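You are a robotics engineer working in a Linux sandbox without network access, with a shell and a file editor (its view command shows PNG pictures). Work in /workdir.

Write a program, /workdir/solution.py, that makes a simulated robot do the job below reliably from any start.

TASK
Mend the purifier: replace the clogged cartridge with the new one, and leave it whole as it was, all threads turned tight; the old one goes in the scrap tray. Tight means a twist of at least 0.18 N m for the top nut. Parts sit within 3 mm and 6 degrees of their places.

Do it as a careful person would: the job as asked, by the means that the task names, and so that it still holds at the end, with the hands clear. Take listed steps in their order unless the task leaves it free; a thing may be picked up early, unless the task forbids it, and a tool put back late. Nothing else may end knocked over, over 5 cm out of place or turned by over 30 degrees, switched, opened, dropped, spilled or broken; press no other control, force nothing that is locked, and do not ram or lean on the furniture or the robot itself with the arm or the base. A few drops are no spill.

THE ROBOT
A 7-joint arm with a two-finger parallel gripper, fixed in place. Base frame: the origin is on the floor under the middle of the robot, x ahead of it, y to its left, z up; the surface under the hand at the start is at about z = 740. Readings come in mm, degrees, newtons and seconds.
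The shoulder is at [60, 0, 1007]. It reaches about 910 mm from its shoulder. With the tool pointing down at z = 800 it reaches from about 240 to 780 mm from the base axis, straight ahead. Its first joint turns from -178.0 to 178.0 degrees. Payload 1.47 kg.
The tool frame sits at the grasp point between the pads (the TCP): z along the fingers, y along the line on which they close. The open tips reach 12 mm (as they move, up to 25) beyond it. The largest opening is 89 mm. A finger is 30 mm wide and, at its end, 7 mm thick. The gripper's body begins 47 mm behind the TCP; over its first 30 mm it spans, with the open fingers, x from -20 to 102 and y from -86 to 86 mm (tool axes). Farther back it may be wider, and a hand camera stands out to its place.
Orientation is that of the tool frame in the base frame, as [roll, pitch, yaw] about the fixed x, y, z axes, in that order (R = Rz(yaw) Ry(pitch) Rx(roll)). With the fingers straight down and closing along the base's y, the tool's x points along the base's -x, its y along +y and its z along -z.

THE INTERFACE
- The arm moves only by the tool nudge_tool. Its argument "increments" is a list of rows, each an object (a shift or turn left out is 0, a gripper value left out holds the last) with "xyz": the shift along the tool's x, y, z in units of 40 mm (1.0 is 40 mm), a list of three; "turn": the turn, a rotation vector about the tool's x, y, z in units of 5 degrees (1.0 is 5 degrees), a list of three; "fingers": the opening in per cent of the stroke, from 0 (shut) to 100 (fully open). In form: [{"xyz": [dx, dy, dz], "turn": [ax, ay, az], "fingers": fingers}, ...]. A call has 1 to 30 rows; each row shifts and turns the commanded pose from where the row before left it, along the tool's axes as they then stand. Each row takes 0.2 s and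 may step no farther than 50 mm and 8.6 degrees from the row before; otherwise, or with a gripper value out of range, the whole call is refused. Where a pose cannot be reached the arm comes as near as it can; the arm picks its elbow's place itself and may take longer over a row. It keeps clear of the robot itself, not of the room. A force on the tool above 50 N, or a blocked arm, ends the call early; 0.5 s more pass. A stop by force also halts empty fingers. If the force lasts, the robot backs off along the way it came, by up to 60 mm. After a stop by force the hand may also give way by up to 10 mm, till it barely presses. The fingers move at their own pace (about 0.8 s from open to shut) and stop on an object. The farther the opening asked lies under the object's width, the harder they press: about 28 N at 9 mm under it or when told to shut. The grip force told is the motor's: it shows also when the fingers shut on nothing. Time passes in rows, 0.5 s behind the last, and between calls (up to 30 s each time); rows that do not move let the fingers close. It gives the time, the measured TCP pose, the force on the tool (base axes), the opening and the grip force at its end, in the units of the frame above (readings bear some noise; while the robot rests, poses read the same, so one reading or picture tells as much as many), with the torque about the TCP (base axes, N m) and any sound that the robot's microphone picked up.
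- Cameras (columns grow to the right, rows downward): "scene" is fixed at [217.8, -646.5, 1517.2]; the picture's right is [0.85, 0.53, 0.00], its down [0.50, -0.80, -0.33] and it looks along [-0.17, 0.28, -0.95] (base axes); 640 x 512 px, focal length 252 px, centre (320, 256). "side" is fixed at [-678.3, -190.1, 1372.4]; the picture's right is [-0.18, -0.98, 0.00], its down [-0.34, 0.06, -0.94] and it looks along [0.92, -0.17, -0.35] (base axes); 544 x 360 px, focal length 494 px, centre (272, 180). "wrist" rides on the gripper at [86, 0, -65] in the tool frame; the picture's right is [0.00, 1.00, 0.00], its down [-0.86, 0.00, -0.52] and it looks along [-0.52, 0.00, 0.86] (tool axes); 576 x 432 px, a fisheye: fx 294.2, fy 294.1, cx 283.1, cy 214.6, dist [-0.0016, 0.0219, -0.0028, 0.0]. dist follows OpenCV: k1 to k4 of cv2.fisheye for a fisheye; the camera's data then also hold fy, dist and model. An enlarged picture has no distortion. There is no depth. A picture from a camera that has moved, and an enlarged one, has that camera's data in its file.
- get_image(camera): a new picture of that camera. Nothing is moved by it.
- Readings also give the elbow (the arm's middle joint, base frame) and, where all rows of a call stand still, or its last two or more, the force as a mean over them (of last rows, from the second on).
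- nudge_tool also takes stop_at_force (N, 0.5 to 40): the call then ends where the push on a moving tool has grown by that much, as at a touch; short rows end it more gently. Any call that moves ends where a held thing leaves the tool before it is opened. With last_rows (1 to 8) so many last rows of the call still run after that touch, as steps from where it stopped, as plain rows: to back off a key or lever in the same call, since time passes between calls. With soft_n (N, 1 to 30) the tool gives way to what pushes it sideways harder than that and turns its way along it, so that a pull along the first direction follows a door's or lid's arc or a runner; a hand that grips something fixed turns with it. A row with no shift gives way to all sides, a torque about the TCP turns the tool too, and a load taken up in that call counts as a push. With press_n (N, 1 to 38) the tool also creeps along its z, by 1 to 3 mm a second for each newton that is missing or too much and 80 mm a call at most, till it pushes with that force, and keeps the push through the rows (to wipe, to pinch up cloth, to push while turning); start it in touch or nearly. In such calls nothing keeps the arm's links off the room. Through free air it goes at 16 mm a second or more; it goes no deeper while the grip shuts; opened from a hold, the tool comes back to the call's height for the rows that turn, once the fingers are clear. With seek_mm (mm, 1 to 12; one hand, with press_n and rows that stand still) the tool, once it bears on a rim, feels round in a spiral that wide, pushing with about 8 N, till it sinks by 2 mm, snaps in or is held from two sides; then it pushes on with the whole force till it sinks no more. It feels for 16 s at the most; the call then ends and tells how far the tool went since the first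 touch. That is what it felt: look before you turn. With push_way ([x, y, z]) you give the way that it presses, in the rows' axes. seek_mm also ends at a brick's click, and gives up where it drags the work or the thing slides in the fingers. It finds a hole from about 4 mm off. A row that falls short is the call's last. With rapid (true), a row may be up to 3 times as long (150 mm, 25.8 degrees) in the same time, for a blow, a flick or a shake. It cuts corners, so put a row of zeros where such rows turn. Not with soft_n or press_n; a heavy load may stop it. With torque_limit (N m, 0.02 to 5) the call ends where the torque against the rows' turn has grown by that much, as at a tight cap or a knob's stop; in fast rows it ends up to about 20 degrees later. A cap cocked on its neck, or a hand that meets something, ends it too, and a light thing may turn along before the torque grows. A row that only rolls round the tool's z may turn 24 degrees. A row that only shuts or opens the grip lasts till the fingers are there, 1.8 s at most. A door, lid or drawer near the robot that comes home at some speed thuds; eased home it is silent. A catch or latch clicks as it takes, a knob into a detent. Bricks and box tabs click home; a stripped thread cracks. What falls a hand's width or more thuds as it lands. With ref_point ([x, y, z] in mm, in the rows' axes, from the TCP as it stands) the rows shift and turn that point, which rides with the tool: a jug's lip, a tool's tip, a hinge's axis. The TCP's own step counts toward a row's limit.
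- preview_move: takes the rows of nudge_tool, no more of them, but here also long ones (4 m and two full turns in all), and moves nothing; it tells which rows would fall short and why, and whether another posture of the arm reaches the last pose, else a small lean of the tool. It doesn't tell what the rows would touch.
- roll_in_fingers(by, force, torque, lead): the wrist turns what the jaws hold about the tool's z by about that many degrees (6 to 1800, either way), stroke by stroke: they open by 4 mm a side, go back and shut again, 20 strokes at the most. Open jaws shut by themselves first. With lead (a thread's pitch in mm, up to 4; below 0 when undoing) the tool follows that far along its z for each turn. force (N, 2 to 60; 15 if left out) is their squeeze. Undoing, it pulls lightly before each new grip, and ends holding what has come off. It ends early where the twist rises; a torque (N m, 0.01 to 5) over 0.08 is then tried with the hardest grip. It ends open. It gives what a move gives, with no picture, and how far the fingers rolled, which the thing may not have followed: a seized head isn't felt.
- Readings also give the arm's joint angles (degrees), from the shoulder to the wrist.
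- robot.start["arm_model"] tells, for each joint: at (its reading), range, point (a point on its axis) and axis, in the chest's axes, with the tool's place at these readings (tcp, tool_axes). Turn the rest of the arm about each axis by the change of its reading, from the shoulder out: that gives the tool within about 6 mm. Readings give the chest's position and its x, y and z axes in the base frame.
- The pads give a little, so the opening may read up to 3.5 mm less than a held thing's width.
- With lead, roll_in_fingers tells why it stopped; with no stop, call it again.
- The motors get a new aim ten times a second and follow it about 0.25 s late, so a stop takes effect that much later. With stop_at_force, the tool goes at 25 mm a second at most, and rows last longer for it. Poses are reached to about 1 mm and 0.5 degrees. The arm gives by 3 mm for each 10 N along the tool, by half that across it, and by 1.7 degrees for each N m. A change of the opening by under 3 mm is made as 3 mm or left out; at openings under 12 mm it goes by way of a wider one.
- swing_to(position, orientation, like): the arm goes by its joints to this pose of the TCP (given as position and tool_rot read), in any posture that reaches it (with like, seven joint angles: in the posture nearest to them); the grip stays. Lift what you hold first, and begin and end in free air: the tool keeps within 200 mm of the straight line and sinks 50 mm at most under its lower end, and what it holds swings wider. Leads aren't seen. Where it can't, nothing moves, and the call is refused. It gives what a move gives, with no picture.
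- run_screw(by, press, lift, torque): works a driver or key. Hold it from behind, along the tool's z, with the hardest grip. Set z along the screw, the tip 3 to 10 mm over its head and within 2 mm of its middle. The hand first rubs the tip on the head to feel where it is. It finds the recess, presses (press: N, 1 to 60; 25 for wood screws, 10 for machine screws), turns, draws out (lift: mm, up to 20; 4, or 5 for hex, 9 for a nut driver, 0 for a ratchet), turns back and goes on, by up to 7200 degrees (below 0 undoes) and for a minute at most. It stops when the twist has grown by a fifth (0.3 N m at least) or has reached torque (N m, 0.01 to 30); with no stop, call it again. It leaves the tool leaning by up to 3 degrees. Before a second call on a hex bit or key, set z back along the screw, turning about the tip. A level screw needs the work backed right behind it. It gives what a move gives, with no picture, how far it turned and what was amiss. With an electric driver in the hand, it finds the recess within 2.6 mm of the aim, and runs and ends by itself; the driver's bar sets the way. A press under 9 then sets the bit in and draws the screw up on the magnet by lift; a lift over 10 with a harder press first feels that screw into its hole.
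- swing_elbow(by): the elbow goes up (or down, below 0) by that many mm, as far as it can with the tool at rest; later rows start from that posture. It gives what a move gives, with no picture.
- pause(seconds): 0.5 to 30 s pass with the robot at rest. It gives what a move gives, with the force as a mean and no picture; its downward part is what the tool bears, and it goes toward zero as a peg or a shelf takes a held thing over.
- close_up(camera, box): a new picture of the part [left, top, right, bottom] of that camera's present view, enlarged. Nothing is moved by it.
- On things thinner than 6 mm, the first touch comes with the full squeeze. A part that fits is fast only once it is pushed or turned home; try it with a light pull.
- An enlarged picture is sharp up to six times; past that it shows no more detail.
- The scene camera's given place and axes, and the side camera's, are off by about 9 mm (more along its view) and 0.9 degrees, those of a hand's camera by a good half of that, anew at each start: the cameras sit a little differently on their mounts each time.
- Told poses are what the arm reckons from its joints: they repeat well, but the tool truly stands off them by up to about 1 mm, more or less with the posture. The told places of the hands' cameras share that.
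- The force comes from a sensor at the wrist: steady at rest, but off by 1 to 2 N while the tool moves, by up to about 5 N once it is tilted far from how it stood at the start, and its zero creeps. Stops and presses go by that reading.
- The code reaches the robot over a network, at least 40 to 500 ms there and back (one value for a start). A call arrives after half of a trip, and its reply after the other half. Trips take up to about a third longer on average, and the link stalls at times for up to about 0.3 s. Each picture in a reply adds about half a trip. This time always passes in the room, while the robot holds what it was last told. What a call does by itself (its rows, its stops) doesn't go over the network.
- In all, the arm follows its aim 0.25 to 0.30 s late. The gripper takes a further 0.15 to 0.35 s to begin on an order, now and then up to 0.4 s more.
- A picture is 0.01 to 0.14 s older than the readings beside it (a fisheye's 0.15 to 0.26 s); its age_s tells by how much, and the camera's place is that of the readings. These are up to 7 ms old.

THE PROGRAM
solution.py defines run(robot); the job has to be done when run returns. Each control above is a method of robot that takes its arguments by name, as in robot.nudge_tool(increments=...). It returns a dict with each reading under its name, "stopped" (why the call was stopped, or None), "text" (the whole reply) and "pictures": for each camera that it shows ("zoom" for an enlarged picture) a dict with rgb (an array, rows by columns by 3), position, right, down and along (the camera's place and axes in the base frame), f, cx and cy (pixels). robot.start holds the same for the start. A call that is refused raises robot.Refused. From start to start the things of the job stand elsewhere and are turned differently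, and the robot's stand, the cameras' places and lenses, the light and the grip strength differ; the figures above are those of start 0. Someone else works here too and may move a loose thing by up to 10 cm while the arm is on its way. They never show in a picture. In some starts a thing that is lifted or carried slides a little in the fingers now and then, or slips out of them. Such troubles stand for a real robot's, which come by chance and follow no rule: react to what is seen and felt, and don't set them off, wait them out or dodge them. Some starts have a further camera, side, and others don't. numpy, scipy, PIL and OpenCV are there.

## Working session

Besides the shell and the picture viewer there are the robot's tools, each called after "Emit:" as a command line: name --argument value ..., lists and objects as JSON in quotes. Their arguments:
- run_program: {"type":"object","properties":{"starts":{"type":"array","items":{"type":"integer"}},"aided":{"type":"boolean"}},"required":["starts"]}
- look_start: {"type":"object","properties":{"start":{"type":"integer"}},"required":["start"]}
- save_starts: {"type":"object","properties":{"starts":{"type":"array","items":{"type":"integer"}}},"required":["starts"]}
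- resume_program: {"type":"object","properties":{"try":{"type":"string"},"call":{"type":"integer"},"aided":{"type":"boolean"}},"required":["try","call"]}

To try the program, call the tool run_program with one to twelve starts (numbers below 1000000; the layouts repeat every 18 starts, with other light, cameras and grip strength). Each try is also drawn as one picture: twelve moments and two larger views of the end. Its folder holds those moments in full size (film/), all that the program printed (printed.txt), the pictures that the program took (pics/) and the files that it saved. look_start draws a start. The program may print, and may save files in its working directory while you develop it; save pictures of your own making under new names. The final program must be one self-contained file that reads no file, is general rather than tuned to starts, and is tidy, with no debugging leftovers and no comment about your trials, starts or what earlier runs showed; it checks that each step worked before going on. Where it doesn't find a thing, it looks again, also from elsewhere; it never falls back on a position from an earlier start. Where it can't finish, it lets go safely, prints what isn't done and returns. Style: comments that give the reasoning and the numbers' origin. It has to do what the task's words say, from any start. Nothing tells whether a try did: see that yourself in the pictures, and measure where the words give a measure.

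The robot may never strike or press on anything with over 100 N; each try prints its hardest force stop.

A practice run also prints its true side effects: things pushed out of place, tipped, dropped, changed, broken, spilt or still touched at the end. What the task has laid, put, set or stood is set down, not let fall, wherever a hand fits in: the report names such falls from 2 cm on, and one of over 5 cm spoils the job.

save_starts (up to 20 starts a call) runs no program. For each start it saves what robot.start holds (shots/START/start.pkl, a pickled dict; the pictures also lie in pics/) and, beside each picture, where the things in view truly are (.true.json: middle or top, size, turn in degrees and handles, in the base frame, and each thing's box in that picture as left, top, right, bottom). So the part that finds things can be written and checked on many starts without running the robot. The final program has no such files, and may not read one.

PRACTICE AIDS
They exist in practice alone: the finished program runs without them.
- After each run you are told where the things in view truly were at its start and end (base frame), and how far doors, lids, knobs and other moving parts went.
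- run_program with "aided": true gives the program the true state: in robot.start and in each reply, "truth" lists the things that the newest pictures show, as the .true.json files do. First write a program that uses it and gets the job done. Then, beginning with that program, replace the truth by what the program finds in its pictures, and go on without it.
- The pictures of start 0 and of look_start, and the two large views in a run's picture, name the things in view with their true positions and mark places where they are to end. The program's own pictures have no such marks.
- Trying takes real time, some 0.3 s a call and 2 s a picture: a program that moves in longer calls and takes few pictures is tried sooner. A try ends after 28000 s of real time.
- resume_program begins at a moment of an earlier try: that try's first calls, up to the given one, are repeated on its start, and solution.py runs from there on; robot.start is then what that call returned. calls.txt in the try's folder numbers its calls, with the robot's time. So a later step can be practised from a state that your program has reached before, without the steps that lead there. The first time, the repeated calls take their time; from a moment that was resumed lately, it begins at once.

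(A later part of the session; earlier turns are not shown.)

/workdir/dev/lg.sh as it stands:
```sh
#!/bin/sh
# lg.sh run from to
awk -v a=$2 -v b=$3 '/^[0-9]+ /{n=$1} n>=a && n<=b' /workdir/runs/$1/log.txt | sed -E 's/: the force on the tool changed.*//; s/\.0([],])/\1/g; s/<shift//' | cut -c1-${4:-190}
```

```bash
cd /workdir && cat src/d_job.py
```

```text
# ----------------------------------------------------------------------------------------- job

HOVER = 45          # over a grip, the finger tips clear the part's top by 20 mm
SPARE = 16          # the fingers open by so much more than a part's width
STAND_OFF = 75      # from so far short of a place, the camera sees it past the held part
PITCH = 1.25        # the rod is 8 mm thick, with a metric thread
THREAD_TOP = 167    # the nut's boss takes 4 mm of the rod before its thread begins
STROKE = 300        # of the last joint's 350 degrees
TIGHT = 0.4         # N m: twice what is asked for, since the wrist's reading is noisy
ATTEMPTS = 6


class Job:
    def __init__(self, robot):
        self.robot, self.arm = robot, Arm(robot)
        # Leaning by 30 degrees, the hand keeps its body clear of the rod and its camera looks
        # straight down. The nut is held upright, to be turned by the last joint. The grips put
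        # the ends of the fingers on the upper 15 mm of each part.
        self.old = Part("clogged cartridge", cartridge_shape(BROWN), 40, 82, 49.6, 30)
        self.new = Part("new cartridge", cartridge_shape(PALE), 40, 82, 49.6, 30)
        self.plate = Part("pressure plate", PLATE, 116, 35, 26, 30)
        self.housing = Part("housing", HOUSING, 32, 140, 40, 30)
        self.nut = Part("top nut", NUT, 160, 26.5, 35.4, 0)
        self.parts = [self.old, self.new, self.plate, self.housing, self.nut]
        self.stack = [self.old, self.plate, self.housing, self.nut]
        self.table = TABLE_Z
        self.rod = self.base_axes = self.tray = None
        self.held = self.hold = None        # the part in the hand, and its pose in tool axes
        self.mount = np.zeros(6)
        self.tone = table_tone(robot.start["pictures"]["wrist"])
        self.lens = View(robot.start["pictures"]["wrist"], None)
        self.lens_pose = self.arm.tcp, self.arm.axes
        self.floor_plan = None

    # ---- looking

    def view(self, picture):
        if self.tone is None:
            self.tone = table_tone(picture)
        hand = self.arm.tcp, self.arm.axes, self.arm.opening
        return View(picture, np.zeros(3) if self.tone is None else self.tone, self.mount, hand)

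    def wide(self):
        return self.view(self.robot.get_image(camera="wrist")["pictures"]["wrist"])

    def zoom(self, point, radius):
        """An enlarged picture of the ball round a point."""
        tcp, axes = self.lens_pose
        same = tcp + axes @ ((point - self.arm.tcp) @ self.arm.axes)
        half = min(radius * self.lens.scale(same), 200)
        middle = np.clip(self.lens.project(same), half, self.lens.size - half)
        box = [int(value) for value in (*(middle - half), *(middle + half))]
        return self.view(self.robot.close_up(camera="wrist", box=box)["pictures"]["zoom"])

    def look_down(self, point, height):
        """A wide picture from straight over a point, or from as near as the arm gets."""
        axes = hand_axes(azimuth_of(point), 30)
        self.travel(at_height(short_of(point, 42), self.table + height), axes)   # camera's offset
        return self.wide()

    def lookouts(self):
        """Directions to look in: first beside the tray, if a fixed camera shows it, then all round."""
        first = azimuth_of(self.arm.tcp)
        for name, picture in self.robot.start["pictures"].items():
            tone = table_tone(picture)
            if name != "side" and tone is not None:
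                reds = patches(View(picture, tone), RED, at_height(SHOULDER, self.table), 900, 10)
                if reds and len(reds[0]) > 50:      # half of the tray's area
                    first = azimuth_of(reds[0].mean(0)) - 25
                    break
        return [first + turn for turn in (0, 45, -45, 90, -90) if abs(first + turn) < 130]

    def survey(self):
        """Find the purifier, and from over it the tray, the new cartridge and the free table."""
        whole = stacked(self.stack)
        for azimuth in self.lookouts():
            # From 530 mm over the table, the camera takes in all of it that the arm can reach.
            self.arm.swing(at_height(SHOULDER + 480 * heading(azimuth), self.table + 430),
                           hand_axes(azimuth, 30))
            view = self.wide()
            seen = find(view, whole, at_height(view.eye, self.table), 420, least=0.4)
            if seen and self.confirm(seen.foot, view):
                return
        raise Stuck("the purifier was not found")

    def confirm(self, foot, overview):
        """Look closely at the purifier's top, and learn from it how the camera truly sits."""
        whole, azimuth = stacked(self.stack), azimuth_of(foot)
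        top = self.nut.seat + self.nut.height
        self.arm.move((short_of(foot, 30) + (top + 56) * UP, hand_axes(azimuth, 30)))
        views = [self.zoom(foot + top * UP, 70)]
        seen = find(views[0], whole, foot, 25, least=0.4)
        if not seen:
            return False
        # The camera's error turns with the hand, while the purifier stays: that tells them apart.
        foot = seen.foot
        self.arm.move((short_of(foot, 20) + (top + 36) * UP, hand_axes(azimuth)))
        for roll in (0, -120, 240):
            if roll:
                self.arm.roll(roll)
            views.append(self.zoom(foot + self.nut.seat * UP, 62))
        seen, mount = calibrate([overview] + views, whole, foot)
        if seen.merit < 0.4:
            return False
        self.mount, self.rod, self.table = mount, seen.foot, seen.foot[2]
        self.base_axes = base_axes(overview, self.rod)
        self.floor_plan = overview
        self.tray = find_tray(overview, self.rod, 600)
        seen = find(overview, self.new.shape, self.rod, 500)
        self.new.foot = seen and at_height(seen.foot, self.table)
        return True

    def search(self, finder, near, name):
        """Apply a finder to pictures from ever farther up and round a point, till it finds."""
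        places = [(near, 260, 160), (near, 430, 420)]
        for turn in (0, -30, 30, -60, 60):
            places.append((SHOULDER + 520 * heading(azimuth_of(self.rod) + turn), 430, 420))
        for point, height, reach in places:
            view = self.look_down(point, height)
            found = finder(view, at_height(point, self.table), reach)
            if found is not None:
                return found
        raise Stuck(f"the {name} was not found")

    def locate_rod(self, view):
        """Check in a close view that the purifier stands where it did; follow it if not."""
        whole = stacked(self.stack)
        seen = find(view, whole, self.rod, 12, least=0.35)
        if not seen:
            self.rod = at_height(self.search(lambda *where: find(where[0], whole, *where[1:], 0.4),
                                             self.rod, "purifier").foot, self.table)
            raise Mishap("the purifier was not seen in its place")
        # The parts have up to 2 mm of play on the rod, so only the rod's own edges count.
        rod = ROD._replace(screens=whole.solids)
        if self.housing in self.stack:
            rod = rod._replace(rims=ROD.rims[1:], solids=ROD.solids[1:])
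        _, foot = slide(view, rod, at_height(seen.foot, self.table), UPRIGHT, square(2.5, 0.5))
        own = fit(view, rod, foot, UPRIGHT, (2, 2, 0.5, 0, 0, 0))
        if own.merit > 0.5 and apart(own.foot, self.rod) > 1:
            self.rod = at_height(own.foot, self.table)
        elif apart(seen.foot, self.rod) > 3:
            self.rod = at_height(seen.foot, self.table)

    # ---- keeping clear

    def posts(self, without=None):
        """What stands on the table, as upright cylinders: rows of x, y, radius and top."""
        def of_purifier(spans, radius, height):
            places = self.rod[:2] + lattice(2 * radius / 1.5, *spans) @ self.base_axes[:2, :2].T
            return [(*place, radius, self.table + height) for place in places]

        inner = [(low + 12, high - 12) for low, high in BASE_SPANS]
        posts = of_purifier(inner, 17, BASE_TOP) + of_purifier(TAP_SPANS, 9, ROD_TOP)
        posts.append((*self.rod[:2], self.housing.radius, self.table + ROD_TOP))
        if self.tray is not None:
            posts.append((*self.tray[:2], math.hypot(*TRAY_SIZE) / 2, self.table + TRAY_RIM))
        for part in self.parts:
            if part not in (*self.stack, self.held, without) and part.foot is not None:
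                posts.append((*part.foot[:2], part.radius, part.foot[2] + part.height))
        return np.array(posts)

    def room(self, tcp, axes, opening, posts):
        """The least distance between the hand in this pose and the posts."""
        points = (tcp + hand_points(opening) @ axes.T)[:, None]
        return np.maximum(apart(points, posts) - posts[:, 2], points[..., 2] - posts[:, 3]).min()

    def clear_height(self):
        """The TCP's height at which the hand and what it holds pass over the purifier."""
        top = self.nut.seat + self.nut.height if self.nut in self.stack else ROD_TOP
        below = 30 if self.held is None else max(30, -(self.arm.axes @ self.hold.foot)[2])
        return self.table + top + 10 + below

    def travel(self, tcp, axes, opening=None):
        """Go up, across and down to a pose."""
        arm = self.arm
        level = max(self.clear_height(), tcp[2])
        way = [(arm.model.nearest(at_height(tcp, level), axes), axes),
               (arm.model.nearest(tcp, axes), axes)]
        if arm.tcp[2] < self.clear_height() - 2:
            up = at_height(arm.tcp, self.clear_height())
            way.insert(0, (arm.model.nearest(up, arm.axes), arm.axes))
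        arm.move(*way, opening=opening)

    def way_in(self, part):
        """The hand's axes for a grip on a loose part: straight from the robot, if there is room."""
        tcp, posts = part.foot + part.grip * UP, self.posts(without=part)
        options = []
        for lean in (part.lean, 45) if part.lean else (0,):
            for turn in (0, -20, 20, -40, 40, -60, 60, -80, 80):
                axes = hand_axes(azimuth_of(tcp) + turn, lean)
                room = self.room(tcp, axes, part.width + SPARE, posts)
                options.append((min(room, 15) - abs(turn) / 20 - abs(lean - part.lean) / 3, axes))
        for _, axes in sorted(options, key=lambda option: -option[0]):
            if self.arm.model.reaches(tcp, axes):
                return axes
        raise Mishap(f"the {part.name} is out of reach")

    def free_site(self, part, refused):
        """A place for a part on the bare table, near the purifier, with room for the hand."""
        sites = self.rod + square(360, 20)
        reach = apart(sites, SHOULDER)
        sites = sites[(reach > 440) & (reach < 660)]
        # Fingers and links span up to 86 mm to a side; 140 also leaves room for the neighbour.
        others = [other.foot for other in self.parts
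                  if other is not part and other not in self.stack and other.foot is not None]
        for place, distance in [(foot, 140) for foot in others] + [(site, 60) for site in refused]:
            sites = sites[apart(sites, place) > distance]
        posts = self.posts()
        sites = sites[(apart(sites[:, None], posts) - posts[:, 2]).min(1) > part.radius + 40]
        shown = self.floor_plan.colour_at(sites[:, None] + np.vstack([ring(r, 0, 16) for r in (20, 45, 70)]))
        sites = sites[((shown == GREEN) | (shown == 0)).mean(1) > 0.97]
        for site in sorted(sites, key=lambda site: apart(site, self.rod)):
            axes = hand_axes(azimuth_of(site), part.lean)
            if self.room(site + part.grip * UP, axes, part.width + SPARE, posts) > 25:
                return site
        raise Stuck(f"there is no free place for the {part.name}")

    # ---- holding

    def take(self, part):
        """Grip a part, on the rod or on the table, and lift it clear."""
        arm = self.arm
        if part in self.stack:
            part.foot = self.rod + part.seat * UP
            axes = hand_axes(azimuth_of(self.rod), part.lean)
        else:
            self.locate(part)
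            axes = self.way_in(part)
        self.travel(part.foot + (part.grip + HOVER) * UP, axes, part.width + SPARE)
        view = self.zoom(part.foot + part.height * UP, part.radius + 35)
        seen = find(view, part.shape, part.foot, 12, least=0.4)
        if not seen:
            if part in self.stack:
                self.locate_rod(view)
            raise Mishap(f"the {part.name} is not where it was")
        part.foot = at_height(seen.foot, part.foot[2])
        arm.settle(part.foot + (part.grip + 30) * UP, axes)
        if not arm.feel(part.foot + part.grip * UP, 5, gentle=4):
            raise Mishap(f"the fingers met something on their way to the {part.name}")
        self.grip(part)
        self.lift(part)

    def locate(self, part):
        def finder(view, around, reach):
            seen = find(view, part.shape, around, reach)
            return seen and at_height(seen.foot, self.table)

        part.foot = self.search(finder, self.rod if part.foot is None else part.foot, part.name)

    def grip(self, part):
        arm = self.arm
        if not arm.close(part.width):
            arm.open(part.width + SPARE)
            raise Mishap(f"the fingers did not close on the {part.name}")
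        foot = (part.foot - arm.tcp) @ arm.axes * [1, 0, 1]     # the fingers centre it
        self.held, self.hold = part, Sighting(foot, arm.axes.T @ part.axes, 1.0)

    def lift(self, part):
        arm = self.arm
        if not arm.feel(arm.tcp + 10 * UP, 6):
            self.release()
            raise Mishap(f"the {part.name} is stuck")
        if part in self.stack:
            clear = self.table + ROD_TOP + 8
            arm.move((arm.tcp + (clear - self.held_foot()[2]) * UP, arm.axes), step=20)
            self.check_hold()
            if self.held_foot()[2] < clear - 2:
                arm.move((arm.tcp + (clear - self.held_foot()[2]) * UP, arm.axes))
            self.stack.remove(part)

    def held_foot(self):
        return self.arm.tcp + self.arm.axes @ self.hold.foot

    def check_hold(self):
        """See how the part lies in the fingers. Between the pads it can shift and tip."""
        arm, part = self.arm, self.held
        foot, axes = self.held_foot(), arm.axes @ self.hold.axes
        view = self.zoom(foot + axes @ (part.height * UP), part.radius + 25)
        tries = []
        for tip in range(-30, 31, 6):
            tipped = turned(tip * arm.axes[:, 1]) @ axes
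            start = foot + (axes - tipped) @ (part.height * UP)
            shifts = lattice(1.5, (-15, 15), (0, 0), (-15, 15)) @ arm.axes.T
            score, start = slide(view, part.shape, start, tipped, shifts)
            tries.append((score, start, tipped))
        same = fit(view, part.shape, foot, axes, (2, 0.5, 2, 0, 0, 0), arm.axes)
        moved = max((fit(view, part.shape, start, tipped, (3, 0.5, 3, 0, 5, 0), arm.axes)
                     for _, start, tipped in sorted(tries, key=lambda entry: -entry[0])[:3]),
                    key=lambda seen: seen.merit)
        seen = moved if moved.merit > same.merit + 0.1 else same
        log("hold", part.name, same, moved, foot, axes, arm)
        if part is self.nut and seen is same and np.linalg.norm(same.foot - foot) < 3:
            return
        self.hold = Sighting((seen.foot - arm.tcp) @ arm.axes, arm.axes.T @ seen.axes, seen.merit)

    def pose_for(self, foot, roll=0.0):
        """The hand's pose that holds the part upright with its foot at a point."""
        axis = self.hold.axes[:, 2]
        axes = hand_axes(azimuth_of(foot), math.degrees(math.atan2(axis[0], -axis[2])), roll)
        return foot - axes @ self.hold.foot, axes

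    def carry(self, foot):
        self.travel(*self.pose_for(foot))

    def release(self):
        """Open the fingers and draw them up off the part."""
        part, self.held = self.held, None
        self.arm.open(part.width + SPARE)
        up = self.arm.model.nearest(self.arm.tcp + HOVER * UP, self.arm.axes)
        self.arm.move((up, self.arm.axes), step=20)

    def set_down(self, place):
        """Stand the held part on a flat place, and see that it stands."""
        part = self.held
        self.carry(place + 30 * UP)
        self.check_hold()
        self.arm.move(self.pose_for(place + 12 * UP), step=10)
        touched = not self.arm.feel(self.pose_for(place - 8 * UP)[0], 3)
        part.foot, part.axes = at_height(self.held_foot(), place[2]), UPRIGHT
        if not touched or self.held_foot()[2] > place[2] + 5:
            raise Mishap(f"the {part.name} did not come down on its place")
        self.release()
        view = self.zoom(part.foot + part.height * UP, part.radius + 35)
        seen = find(view, part.shape, part.foot, 12, least=0.4)
        if not seen:
            raise Mishap(f"the {part.name} does not stand where it was put")
        part.foot = at_height(seen.foot, place[2])

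    # ---- the steps

    def put_aside(self, part):
        refused = []
        while True:
            site = self.free_site(part, refused)
            self.carry(short_of(site, STAND_OFF) + (ROD_TOP + 10) * UP)
            shown = self.wide().colour_at(site + np.vstack([ring(r, 0, 24) for r in (10, 25, 40)]))
            if (shown != GREEN).mean() < 0.1:
                return self.set_down(site)
            refused.append(site)

    def scrap(self, part):
        def finder(view, around, reach):
            return find_tray(view, around, reach + 100)

        near = self.rod if self.tray is None else self.tray
        # The whole tray shows past the cartridge from twice the usual stand-off.
        self.carry(at_height(short_of(near, 2 * STAND_OFF), self.table + ROD_TOP + 10))
        self.tray = finder(self.wide(), at_height(near, self.table), 160)
        if self.tray is None:
            self.tray = self.search(lambda view, around, reach: finder(view, around, reach),
                                    short_of(near, STAND_OFF), "scrap tray")
        self.set_down(self.tray)

    def thread_on(self, part):
        """Lower the held part over the rod on to its seat; the nut as far as its thread."""
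        arm = self.arm
        tip = self.table + ROD_TOP
        self.carry(at_height(short_of(self.rod, STAND_OFF), tip + 10))
        self.locate_rod(self.zoom(at_height(self.rod, tip - 40), 75))
        self.check_hold()
        arm.move(self.pose_for(at_height(self.rod, tip + 6)))
        if part is self.nut:
            arm.roll(-STROKE / 2)
        roll = -STROKE / 2 if part is self.nut else 0
        arm.settle(*self.pose_for(at_height(self.rod, tip + 6), roll))
        seat = self.table + (THREAD_TOP if part is self.nut else part.seat)
        arm.feel(arm.tcp + (seat - 5 - self.held_foot()[2]) * UP, 4)
        log("seat", part.name, self.held_foot()[2] - seat)
        if self.held_foot()[2] > seat + 2.5:
            raise Mishap(f"the {part.name} did not go down over the rod")
        self.stack.append(part)
        if part is not self.nut:
            self.release()

    def comes_off(self):
        """Pull lightly at the nut. 4 N leaves the purifier, which weighs 13, on the table."""
        arm = self.arm
        start = arm.tcp
        if arm.feel(start + 5 * UP, 4) and arm.tcp[2] > start[2] + 3.5:
            return True
        if arm.tcp[2] > start[2] + 1:
            arm.move((at_height(arm.tcp, start[2]), arm.axes))
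        return False

    def stroke(self, way):
        """Turn the gripped nut, following its thread: way is 1 to tighten and -1 to undo.

        The hand leads by 1 mm, or 3 N, so that the thread catches or parts.
        """
        lead = [{"xyz": [0.0, 0.0, way * length / 40]} for length in (1.0, PITCH * STROKE / 360)]
        return self.arm.do(lead[:1] + rolls(way * STROKE) + lead[1:], **(
            {"torque_limit": 0.15} if way > 0 else {}))

    def regrip(self, way):
        """After a stroke: let go of the nut, roll back and grip it at its new height."""
        arm, nut = self.arm, self.nut
        z = np.clip(nut.foot[2] - way * PITCH * STROKE / 360 - self.table, nut.seat, THREAD_TOP)
        nut.foot = self.rod + z * UP
        self.held = arm.holding = None
        back = rows_between((arm.tcp, arm.axes), (nut.foot + nut.grip * UP, arm.axes))
        if not arm.do([fingers(nut.width + 10)] + back + rolls(-way * STROKE)):
            raise Mishap("the hand could not roll back")
        self.grip(nut)

    def unscrew(self):
        """Undo the nut and lift it off."""
        arm, nut = self.arm, self.nut
        nut.foot = self.rod + nut.seat * UP
        axes = hand_axes(azimuth_of(self.rod), 0, STROKE / 2)
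        arm.move((nut.foot + (nut.grip + 12) * UP, axes), opening=nut.width + 2 * SPARE)
        arm.settle(nut.foot + nut.grip * UP, axes)
        self.grip(nut)
        for _ in range(14):     # twice what the thread needs
            if not self.stroke(-1):
                raise Mishap("the nut could not be turned")
            if self.comes_off():
                break
            self.regrip(-1)
        else:
            raise Stuck("the nut does not come off")
        arm.move((arm.tcp + (self.table + ROD_TOP + 6 - self.held_foot()[2]) * UP, arm.axes))
        arm.roll(STROKE / 2)
        self.stack.remove(nut)

    def screw(self):
        arm, nut = self.arm, self.nut
        nut.foot = self.rod + THREAD_TOP * UP
        while nut.foot[2] - PITCH * STROKE / 360 > self.table + nut.seat + 0.5:
            if not self.stroke(1):
                break
            self.regrip(1)
        self.held = arm.holding = None
        for _ in range(5):
            arm.note(self.robot.roll_in_fingers(by=720, lead=PITCH, torque=TIGHT))
            log("roll", arm.reply["text"][-200:])
            if "rose to the torque" in (arm.reply["stopped"] or ""):
                break
        arm.open(self.nut.width + SPARE)
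        arm.move((arm.tcp + 15 * UP, arm.axes))

    def shift(self, part, deliver):
        """Take a part and deliver it, starting afresh after a mishap."""
        for _ in range(ATTEMPTS):
            try:
                if self.held is not part:
                    self.take(part)
                return deliver(part)
            except Mishap as mishap:
                print(f"{part.name}: {mishap}")
                if not self.arm.holding:
                    self.held = None
                    self.arm.open(88)
                    log("lost", self)
        raise Stuck(f"the {part.name} could not be moved")

    def mend(self):
        self.survey()
        self.unscrew()
        self.shift(self.nut, self.put_aside)
        self.travel(self.rod + 260 * UP, hand_axes(azimuth_of(self.rod), 30))
        self.arm.swing(self.arm.tcp, self.arm.axes)
        self.shift(self.housing, self.put_aside)
        self.shift(self.plate, self.put_aside)
        self.shift(self.old, self.scrap)
        for part in (self.new, self.plate, self.housing, self.nut):
            self.shift(part, self.thread_on)
        self.screw()


def run(robot):
    job = Job(robot)
    try:
        job.mend()
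        print("The purifier is mended.")
    except (Stuck, Mishap, robot.Refused) as reason:
        print(f"Not done: {reason}")
```

```bash
cd /workdir && ls runs | tr '\n' ' '; echo; ls runs/013_start6; ls runs/013_start6/film; cat runs/013_start6/printed.txt | tail -20; ls dev; nproc; free -g
```

```text
002_start0 003_start0 004_start0 005_start0 006_start0 006_start1 007_start0 008_start0 009_start0 010_start0 011_start0 012_start15 012_start2 012_start4 012_start9 013_start10 013_start11 013_start13 013_start15 013_start2 013_start3 013_start4 013_start5 013_start6 013_start7 013_start8 013_start9 
calls.pkl
calls.txt
film
film.png
log.txt
pics
printed.txt
solution.py
00_0s.png
01_21s.png
02_35s.png
03_53s.png
04_64s.png
05_82s.png
06_93s.png
07_112s.png
08_127s.png
09_154s.png
10_172s.png
11_204s.png
[65] housing: it slipped out of the fingers
[76] housing: it slipped out of the fingers
[91] Not done: the housing was not found
calls 91, real 349 s
cal.py
col.py
e1.py
e2.py
e3.py
e4.py
e5.py
e6.py
e7.py
e8.py
geo.py
kin.py
lg.sh
lib.py
lib2.py
m.py
ms.py
replay.py
t1.py
v.py
vis.py
2
               total        used        free      shared  buff/cache   available
Mem:               3           0           3           0           0           3
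Swap:              0           0           0
```

```bash
cd /workdir && grep -h '!!' runs/013_start*/log.txt | sort | uniq -c | sort -rn | head -40; head -c 1500 runs/013_start6/calls.txt
```

```text
     30 !! top nut: the top nut did not go down over the rod
      4 !! The purifier is mended.
      4 !! Not done: the top nut could not be moved
      3 !! housing: it slipped out of the fingers
      2 !! Not done: the fingers did not close on the top nut
      1 !! top nut: the top nut did not come down on its place
      1 !! top nut: it slipped out of the fingers
      1 !! pressure plate: the pressure plate is not where it was
      1 !! pressure plate: the pressure plate did not go down over the rod
      1 !! pressure plate: it slipped out of the fingers
      1 !! new cartridge: the new cartridge is not where it was
      1 !! housing: the housing did not go down over the rod
      1 !! Not done: the nut does not come off
      1 !! Not done: the housing was not found
1 2.9 s swing_to
2 4.1 s nudge_tool
3 4.4 s get_image
4 7.7 s nudge_tool
5 8.0 s close_up
6 10.3 s nudge_tool
7 10.6 s close_up
8 13.0 s nudge_tool
9 13.3 s close_up
10 16.7 s nudge_tool
11 17.0 s close_up
12 20.6 s nudge_tool
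13 22.1 s nudge_tool
14 23.7 s nudge_tool
15 28.3 s nudge_tool
16 29.9 s nudge_tool
17 34.9 s nudge_tool
18 37.1 s nudge_tool
19 40.9 s nudge_tool
20 42.5 s nudge_tool
21 46.8 s nudge_tool
22 48.7 s nudge_tool
23 52.6 s nudge_tool
24 54.5 s nudge_tool
25 58.7 s nudge_tool
26 60.4 s nudge_tool
27 64.2 s nudge_tool
28 65.9 s nudge_tool
29 70.2 s nudge_tool
30 71.8 s nudge_tool
31 75.7 s nudge_tool
32 77.6 s nudge_tool
33 82.0 s nudge_tool
34 84.0 s nudge_tool
35 87.8 s nudge_tool
36 89.1 s nudge_tool
37 93.4 s nudge_tool
38 95.0 s nudge_tool
39 99.6 s nudge_tool
40 101.1 s nudge_tool
41 106.2 s nudge_tool
42 108.3 s nudge_tool
43 112.1 s nudge_tool
44 114.4 s nudge_tool
45 115.8 s nudge_tool
46 118.5 s nudge_tool
47 121.2 s nudge_tool
48 121.5 s get_image
49 124.4 s nudge_tool
50 124.7 s close_up
51 126.5 s nudge_tool
52 129.6 s nudge_tool
53 131.0 s nudge_tool
54 132.9 s nudge_tool
55 133.2 s close_up
56 136.4 s nudge_tool
57 137.6 s swing_to
58 138.8 s nudge_tool
59 140.5 s nudge_tool
60 140.8 s close_up
61 142.6 s nudge_tool
62 145.8 s nudge_tool
63 148.0 s nudge_tool
64 150.7 s nudge_tool
65 152.1 s nudge_tool
66 154.1 s nudge_tool
67 155.8 s nudge_tool
68 156.1 s close_up
69 157.9 s nudge_tool
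70 161.2 s nudge_tool
71 163.4 s nudge_tool
72 166.0 s nu
```

View /workdir/runs/013_start6/film.png

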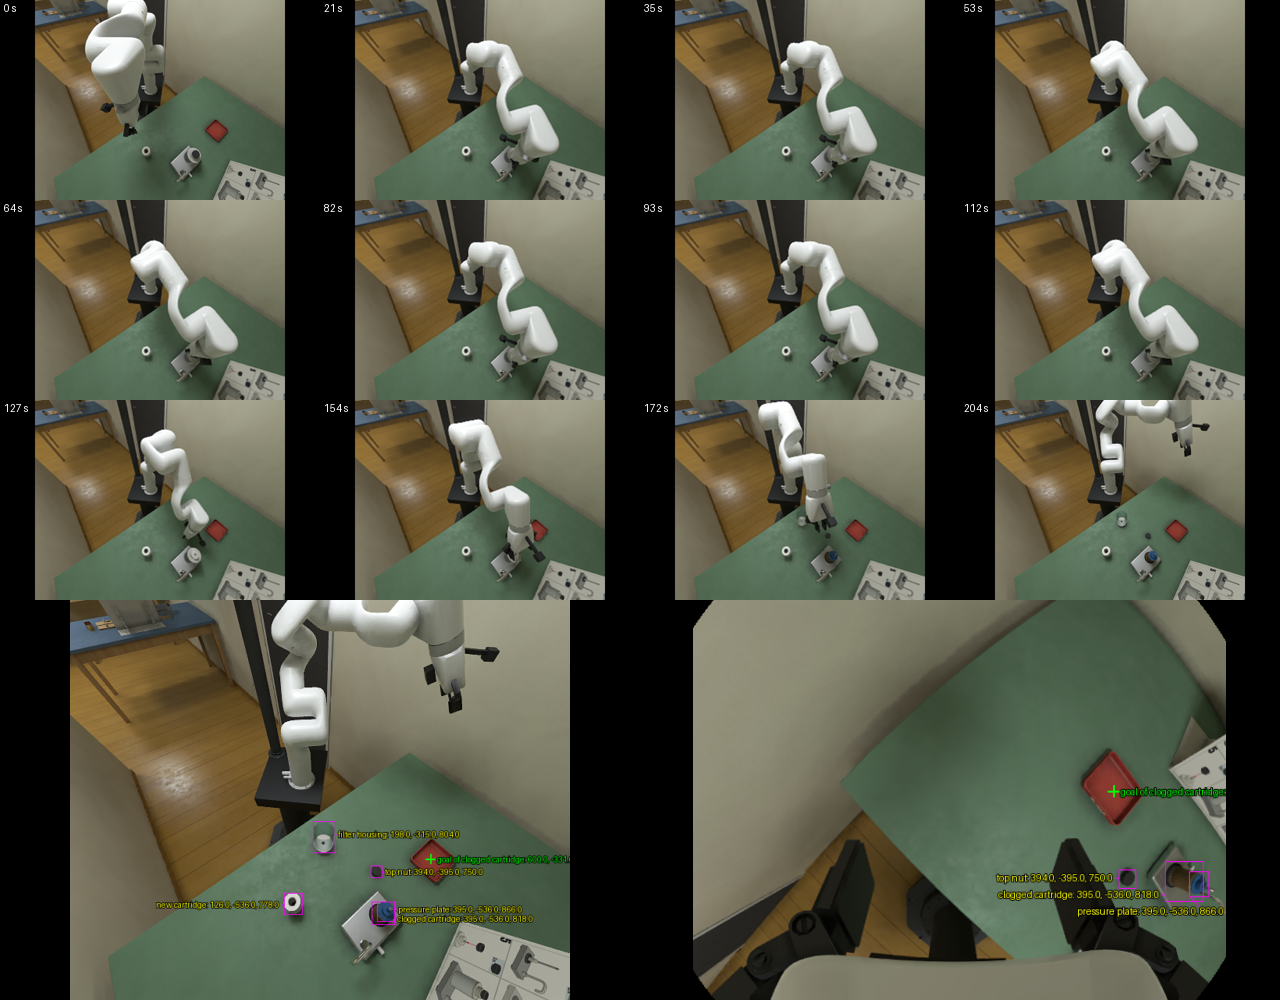

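```bash
cd /workdir && dev/lg.sh 013_start6 58 91 200; dev/lg.sh 013_start4 150 185 200
```

```text
58 t=138.8 swing p=[393.9, -535.2, 999.7] F=[0.9, 0.4, 0] w=52.1  
59 t=140.5 move<travel<take p=[395.2, -535.2, 957.1] F=[0.8, 0.3, 0.1] w=56.1  
60 close_up zoom<take new c [126, -536, 778]; press [395, -536, 866]; filte [395, -536, 836]; top n [394, -395, 750]; clogg [395, -536, 818]; scrap [600, -331, 744]; leafl [615, -745, 873]; scrap [600
  find [ 395.2 -534.9  771.6] 0.82
61 t=142.6 move<settle<take p=[394.9, -534.7, 941.7] F=[1, 0.3, 0] w=56.1  
62 t=145.8 feel<take p=[395.3, -534.4, 911.3] F=[1, 0.5, 0.1] w=56.1  
63 t=148.0 close<grip<take p=[395.3, -534.6, 911.6] F=[0.8, 0.5, 0.1] w=38.9  
64 t=150.7 feel<lift<take p=[395.6, -534.6, 920.3] F=[1, 0.3, -1.3] w=38.9  
65 t=152.1 move<lift<take p=[395, -534.6, 993.6] F=[0.9, 0.4, -0.1] w=0.0 stopped in row 4: the held thing left the tool; the commanded pose is now the measured one 
!! housing: it slipped out of the fingers
66 t=154.1 open p=[395.1, -534.7, 993.2] F=[0.9, 0.5, 0] w=88.4  
67 t=155.8 move<travel<take p=[395, -534.9, 957.2] F=[1.1, 0.6, 0.2] w=56.4  
68 close_up zoom<take new c [126, -536, 778]; press [395, -536, 866]; filte [394, -535, 836]; top n [394, -395, 750]; clogg [395, -536, 818]; scrap [600, -331, 744]; leafl [615, -745, 873]; scrap [600
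  find [ 395.2 -533.9  771.7] 0.84
69 t=157.9 move<settle<take p=[395, -534.1, 941.7] F=[0.9, 0.4, 0.2] w=56.4  
70 t=161.2 feel<take p=[395.4, -533.7, 911] F=[1.1, 0.3, 0.1] w=56.4  
71 t=163.4 close<grip<take p=[395.2, -533.9, 911.3] F=[0.9, 0.3, 0.1] w=38.9  
72 t=166.0 feel<lift<take p=[395.6, -534.2, 920.8] F=[0.9, 0.1, -1.1] w=38.3  
73 t=168.6 move<lift<take p=[395.3, -534, 1059] F=[1.1, 0.5, -1.2] w=38.3  
74 close_up zoom<check_hold<lift<take new c [126, -536, 778]; press [395, -536, 866]; filte [395, -535, 970]; top n [394, -395, 750]; clogg [395, -536, 818]; scrap [600, -331, 744]; leafl [615, -745, 
  hold housing: same d=[-0.4 -0.5 -0.9] tip=0.0 m=0.42 | moved d=[-7.  -0.7 12.3] tip=0.3 m=0.94
75 t=170.6 move<lift<take p=[395.6, -534.3, 1071.7] F=[0.9, 0.4, -1.3] w=38.3  
76 t=172.3 move<travel<carry<put_aside p=[292, -456.4, 1075.1] F=[1, 0.4, -0.3] w=23.1 stopped in row 5: the held thing left the tool; the commanded pose is now the measured one 
!! housing: it slipped out of the fingers
77 t=174.3 open p=[291.6, -456.4, 1075.3] F=[0.9, 0.5, 0.2] w=87.5  
78 t=176.4 move<travel<look_down<search<locate p=[373.3, -498.4, 999] F=[1.1, 0.4, 0.1] w=87.5  
79 get_image wide<look_down<search<locate<take new c [126, -536, 778]; press [395, -536, 866]; filte [198, -315, 804] T180; top n [394, -395, 750]; clogg [395, -536, 818]; scrap [600, -331, 744]; scra
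  find None
80 t=179.4 move<travel<look_down<search<locate p=[373.3, -498.4, 1170.3] F=[1.1, 0.5, 0.2] w=87.5  
81 get_image wide<look_down<search<locate<take new c [126, -536, 778]; press [395, -536, 866]; filte [198, -315, 804] T180; top n [394, -395, 750]; clogg [395, -536, 818]; scrap [600, -331, 744]
  find None
82 t=182.5 move<travel<look_down<search<locate p=[314, -405.3, 1169.5] F=[0.9, 0.5, 0] w=87.5  
83 get_image wide<look_down<search<locate<take new c [126, -536, 778]; press [395, -536, 866]; filte [198, -315, 804] T180; top n [394, -395, 750]; clogg [395, -536, 818]; scrap [600, -331, 744]
  find None
84 t=186.1 move<travel<look_down<search<locate p=[76.7, -477.7, 1169.7] F=[1.2, 0.5, -0.1] w=87.5  
85 get_image wide<look_down<search<locate<take new c [126, -536, 778]; press [395, -536, 866]; filte [198, -315, 804] T180; top n [394, -395, 750]; clogg [395, -536, 818]; scrap [600, -331, 744]
  find None
86 t=190.7 move<travel<look_down<search<locate p=[482.1, -223.2, 1169.4] F=[0.5, 0.2, 0.1] w=87.5  
87 get_image wide<look_down<search<locate<take new c [126, -536, 778]; press [395, -536, 866]; filte [198, -315, 804] T180; top n [394, -395, 750]; clogg [395, -536, 818]; scrap [600, -331, 744]
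  find None
88 t=197.1 move<travel<look_down<search<locate p=[-163.7, -425.2, 1169] F=[1.3, 0.5, 0] w=87.5  
89 get_image wide<look_down<search<locate<take new c [126, -536, 778]; press [395, -536, 866]; filte [198, -315, 804] T180; top n [394, -395, 750]; clogg [395, -536, 818]; scrap [600, -331, 744]
  find None
90 t=203.4 move<travel<look_down<search<locate p=[540.3, 13.7, 1166.7] F=[0.2, -0.2, 0.4] w=87.5  
91 get_image wide<look_down<search<locate<take new c [126, -536, 778]; press [395, -536, 866]; filte [198, -315, 804] T180; top n [394, -395, 750]; clogg [395, -536, 818]; scrap [600, -331, 744]
  find None
!! Not done: the housing was not found
150 t=297.9 move<release<thread_on p=[659, 99.9, 937] F=[0.5, -0.1, 1.2] w=42.4  
151 t=300.5 move<travel<look_down<search<locate p=[477.4, 17.5, 998.7] F=[0.5, 0.1, 1.1] w=42.4  
152 get_image wide<look_down<search<locate<take new c [658, 100, 818]; press [658, 100, 866]; filte [518, 20, 804]; top n [539, 160, 750]; clogg [658, 389, 782]; scrap [658, 390, 744]
  find [519.6  19.3 739.8] 0.98
153 t=303.0 move<travel<take p=[519.6, 19.4, 924.9] F=[0.5, 0, 1.3] w=56.4  
154 close_up zoom<take new c [658, 100, 818]; press [658, 100, 866]; filte [518, 20, 804]; top n [539, 160, 750]; clogg [658, 389, 782]; scrap [658, 390, 744]; leafl [902, 171, 873]; scrap [658, 390, 
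  find [519.1  18.8 739.9] 0.88
155 t=304.9 move<settle<take p=[518.9, 19.2, 909] F=[0.6, 0.2, 1.3] w=56.4  
156 t=308.1 feel<take p=[518.6, 18.6, 879.6] F=[0.5, 0.1, 1.2] w=56.4  
157 t=310.3 close<grip<take p=[518.7, 18.8, 880] F=[0.4, 0.1, 1.1] w=39.3  
158 t=312.9 feel<lift<take p=[518.9, 18.5, 889.5] F=[0.5, 0.1, -0.4] w=39.3  
159 t=315.6 move<travel<carry<thread_on p=[584.6, 88.1, 1060.3] F=[0.5, 0, -0.1] w=39.3  
160 close_up zoom<thread_on new c [658, 100, 818]; press [658, 100, 866]; filte [584, 88, 985]; top n [539, 160, 750]; clogg [658, 389, 782]; scrap [658, 390, 744]; leafl [902, 171, 873]; scrap [658, 
  find [658.6  99.4 738.9] 0.84
161 close_up zoom<check_hold<thread_on new c [658, 100, 818]; press [658, 100, 866]; filte [584, 88, 985]; top n [539, 160, 750]; clogg [658, 389, 782]; scrap [658, 390, 744]; leafl [902, 171, 873]; s
  hold housing: same d=[ 0.1  1.1 -0.5] tip=0.0 m=0.92 | moved d=[ 0.2  1.1 -0.5] tip=0.0 m=0.93
162 t=318.3 move<thread_on p=[658.1, 100.5, 1056.8] F=[0.3, -0.1, 0.2] w=39.3  
163 t=319.7 move<settle<thread_on p=[658.1, 100.4, 1056.9] F=[0.3, 0, 0.1] w=39.3  
164 t=327.9 feel<thread_on p=[659.5, 100.3, 911.8] F=[0.2, -0.1, 1.5] w=39.3 stopped in row 15
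  seat housing 0.29
165 t=329.5 open<release<thread_on p=[659.6, 100.3, 911.8] F=[0.6, 0, 1.3] w=55.6  
166 t=331.3 move<release<thread_on p=[658.9, 100.4, 957.1] F=[0.8, -0.2, 1.1] w=55.6  
167 t=333.4 move<travel<look_down<search<locate p=[498.1, 146.3, 998.9] F=[0.7, -0.1, 1.1] w=55.6  
168 get_image wide<look_down<search<locate<take new c [658, 100, 818]; press [658, 100, 866]; filte [659, 101, 836]; top n [539, 160, 750]; clogg [658, 389, 782]; scrap [658, 390, 744]; scrap [658, 39
  find [540.4 158.8 741.6] 0.96
169 t=336.8 move<travel<take p=[540.3, 159.3, 811.2] F=[0.5, 0.1, 0.6] w=51.5  
170 close_up zoom<take new c [658, 100, 818]; press [658, 100, 866]; filte [659, 101, 836]; top n [539, 160, 750]; clogg [658, 389, 782]; scrap [658, 390, 744]; scrap [658, 390, 752]; leafl [902, 171,
  find [539.  159.4 738.7] 0.58
171 t=338.7 move<settle<take p=[539.3, 159.4, 796.3] F=[0.5, 0.2, 0.6] w=51.5  
172 t=341.6 feel<take p=[539.2, 159.2, 766.1] F=[0.4, 0.2, 0.6] w=51.5  
173 t=343.7 close<grip<take p=[539.2, 159.2, 766.1] F=[0.5, 0.2, 0.8] w=34.8  
174 t=346.3 feel<lift<take p=[539, 159.3, 776.1] F=[0.5, 0.2, 0] w=34.8  
175 t=348.8 move<travel<carry<thread_on p=[586.4, 87.1, 947.7] F=[0.4, 0.1, 0.3] w=34.8  
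176 close_up zoom<thread_on new c [658, 100, 818]; press [658, 100, 866]; filte [659, 101, 836]; top n [586, 87, 932]; clogg [658, 389, 782]; scrap [658, 390, 744]; leafl [902, 171, 873]; scrap [658, 
  find [659.9  99.8 739.3] 0.68
177 close_up zoom<check_hold<thread_on new c [658, 100, 818]; press [658, 100, 866]; filte [659, 101, 836]; top n [586, 87, 932]; clogg [658, 389, 782]; scrap [658, 390, 744]; leafl [902, 171, 873]; s
  hold top nut: same d=[-1.6  0.7  1.4] tip=0.0 m=0.54 | moved d=[ 2.4  0.8 -0.9] tip=4.0 m=0.60
178 t=351.4 move<thread_on p=[662, 100.2, 942.5] F=[0.5, 0.2, 0.1] w=34.8  
179 t=353.9 roll<thread_on p=[662.1, 100.8, 942.7] F=[0.3, 0, 0.1] w=34.8  
180 t=355.3 move<settle<thread_on p=[662, 100.9, 942.4] F=[0.3, 0.1, 0.1] w=34.8  
181 t=357.5 feel<thread_on p=[661.7, 101.1, 936.9] F=[0.6, 0.3, 0.9] w=34.8 stopped in row 8
  seat top nut 3.80
!! top nut: the top nut did not go down over the rod
182 t=362.9 move<travel<carry<thread_on p=[588, 87.8, 946.7] F=[0.4, 0.1, 0.1] w=34.8  
183 close_up zoom<thread_on new c [658, 100, 818]; press [658, 100, 866]; filte [659, 101, 836]; top n [588, 88, 931]; clogg [658, 389, 782]; scrap [658, 390, 744]; leafl [902, 171, 873]; scrap [658, 
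  find [659.8 100.1 739.6] 0.68
184 close_up zoom<check_hold<thread_on new c [658, 100, 818]; press [658, 100, 866]; filte [659, 101, 836]; top n [588, 88, 931]; clogg [658, 389, 782]; scrap [658, 390, 744]; leafl [902, 171, 873]; s
  hold top nut: same d=[-1.7  0.5  0.9] tip=0.0 m=0.56 | moved d=[ 1.7  0.4 -1. ] tip=2.5 m=0.57
185 t=365.5 move<thread_on p=[661.7, 101.4, 942.8] F=[0.4, -0.1, 0.3] w=34.8  
```

```bash
cd /workdir && grep -l roll_in_fingers runs/*/calls.txt; grep -n "roll_in_fingers" dev/*.py | cut -c1-200; for r in 003 004 005 006; do echo == $r; grep -i -E "roll|stroke" runs/${r}_start0/printed.txt | cut -c1-330 | head -8; done
```

```text
runs/003_start0/calls.txt
runs/004_start0/calls.txt
runs/005_start0/calls.txt
runs/009_start0/calls.txt
runs/011_start0/calls.txt
runs/013_start2/calls.txt
runs/013_start3/calls.txt
runs/013_start5/calls.txt
runs/013_start7/calls.txt
dev/e2.py:15:    r = a.take(robot.roll_in_fingers(by=-360, lead=-1.0, force=20), 'roll')
dev/e2.py:17:    r = a.take(robot.roll_in_fingers(by=-1800, lead=-1.0, force=20), 'roll')
dev/e3.py:15:    r = a.take(robot.roll_in_fingers(by=-360, lead=-1.0, force=20), 'roll')
dev/e3.py:17:    r = a.take(robot.roll_in_fingers(by=-1800, lead=-1.0, force=20), 'roll')
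dev/e4.py:4:        r = a.take(robot.roll_in_fingers(by=-1800, lead=-1.25, force=20), 'roll')
dev/e8.py:7:        r=a.take(robot.roll_in_fingers(by=180, lead=1.25, torque=T), f'roll {T}'); y()
== 003
[roll] t=10.4 p=[422.6, -425.3, 1028.9] rot=[175.2, 11.9, 92.3] F=[-0.1, 0.1, 0.4] M=[0.0, -0.01, 0.0] w=0.0 g=21.2 J=[-175.2, -87.0, 54.9, 96.8, 88.6, 113.0, 175.1] stop=the jaws are shut, and hold nothing
      mean force: [-0.19, 0.18, 0.15] | fingers rolled: 0.0 | strokes: 0 | stopped: the jaws are shut, and hold nothing
[roll] t=12.7 p=[422.6, -425.3, 1028.9] rot=[175.2, 11.9, 92.3] F=[-0.1, 0.2, 0.1] M=[-0.02, -0.01, 0.0] w=0.0 g=21.5 J=[-175.2, -87.0, 54.9, 96.8, 88.6, 113.0, 175.1] stop=the jaws are shut, and hold nothing
      mean force: [-0.17, 0.22, 0.13] | fingers rolled: 0.0 | strokes: 0 | stopped: the jaws are shut, and hold nothing
== 004
[roll] t=46.9 p=[465.1, -465.4, 928.2] rot=[-179.8, -0.1, -49.2] F=[-0.3, 0.1, -0.3] M=[0.0, -0.05, -0.01] w=54.1 g=0.1 J=[-42.0, 30.8, -9.3, 81.7, 5.3, 67.8, -2.9] stop=None
      mean force: [-0.24, 0.23, -0.21] | fingers rolled: -360.0 | strokes: 4
[roll] t=115.0 p=[465.3, -465.1, 930.9] rot=[-179.4, -0.3, 121.0] F=[-0.7, 0.4, 0.1] M=[-0.05, -0.11, -0.01] w=54.1 g=0.1 J=[-57.5, 31.4, 11.9, 80.5, -7.2, 69.3, -165.7] stop=None
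      mean force: [-0.56, 0.45, 0.06] | fingers rolled: -890.0 | strokes: 6
== 005
[roll] t=179.1 p=[465.2, -464.7, 933.7] rot=[-179.8, 0.1, 111.3] F=[-0.5, 0.3, -0.2] M=[-0.03, -0.1, -0.02] w=54.1 g=0.1 J=[-55.4, 30.6, 8.8, 81.0, -5.0, 68.7, -157.3] stop=None
      mean force: [-0.54, 0.3, -0.01] | fingers rolled: -710.0 | strokes: 5
[roll] t=211.7 p=[464.7, -464.9, 941.0] rot=[179.8, -0.1, 111.2] F=[-0.5, 0.5, -0.3] M=[-0.06, -0.11, -0.03] w=35.5 g=28.1 J=[-55.3, 30.4, 8.5, 80.1, -4.3, 69.9, -157.7] stop=it has come off its thread and is still held
      fingers rolled: -360.0 | strokes: 3 | stopped: it has come off its thread and is still held
== 006
```

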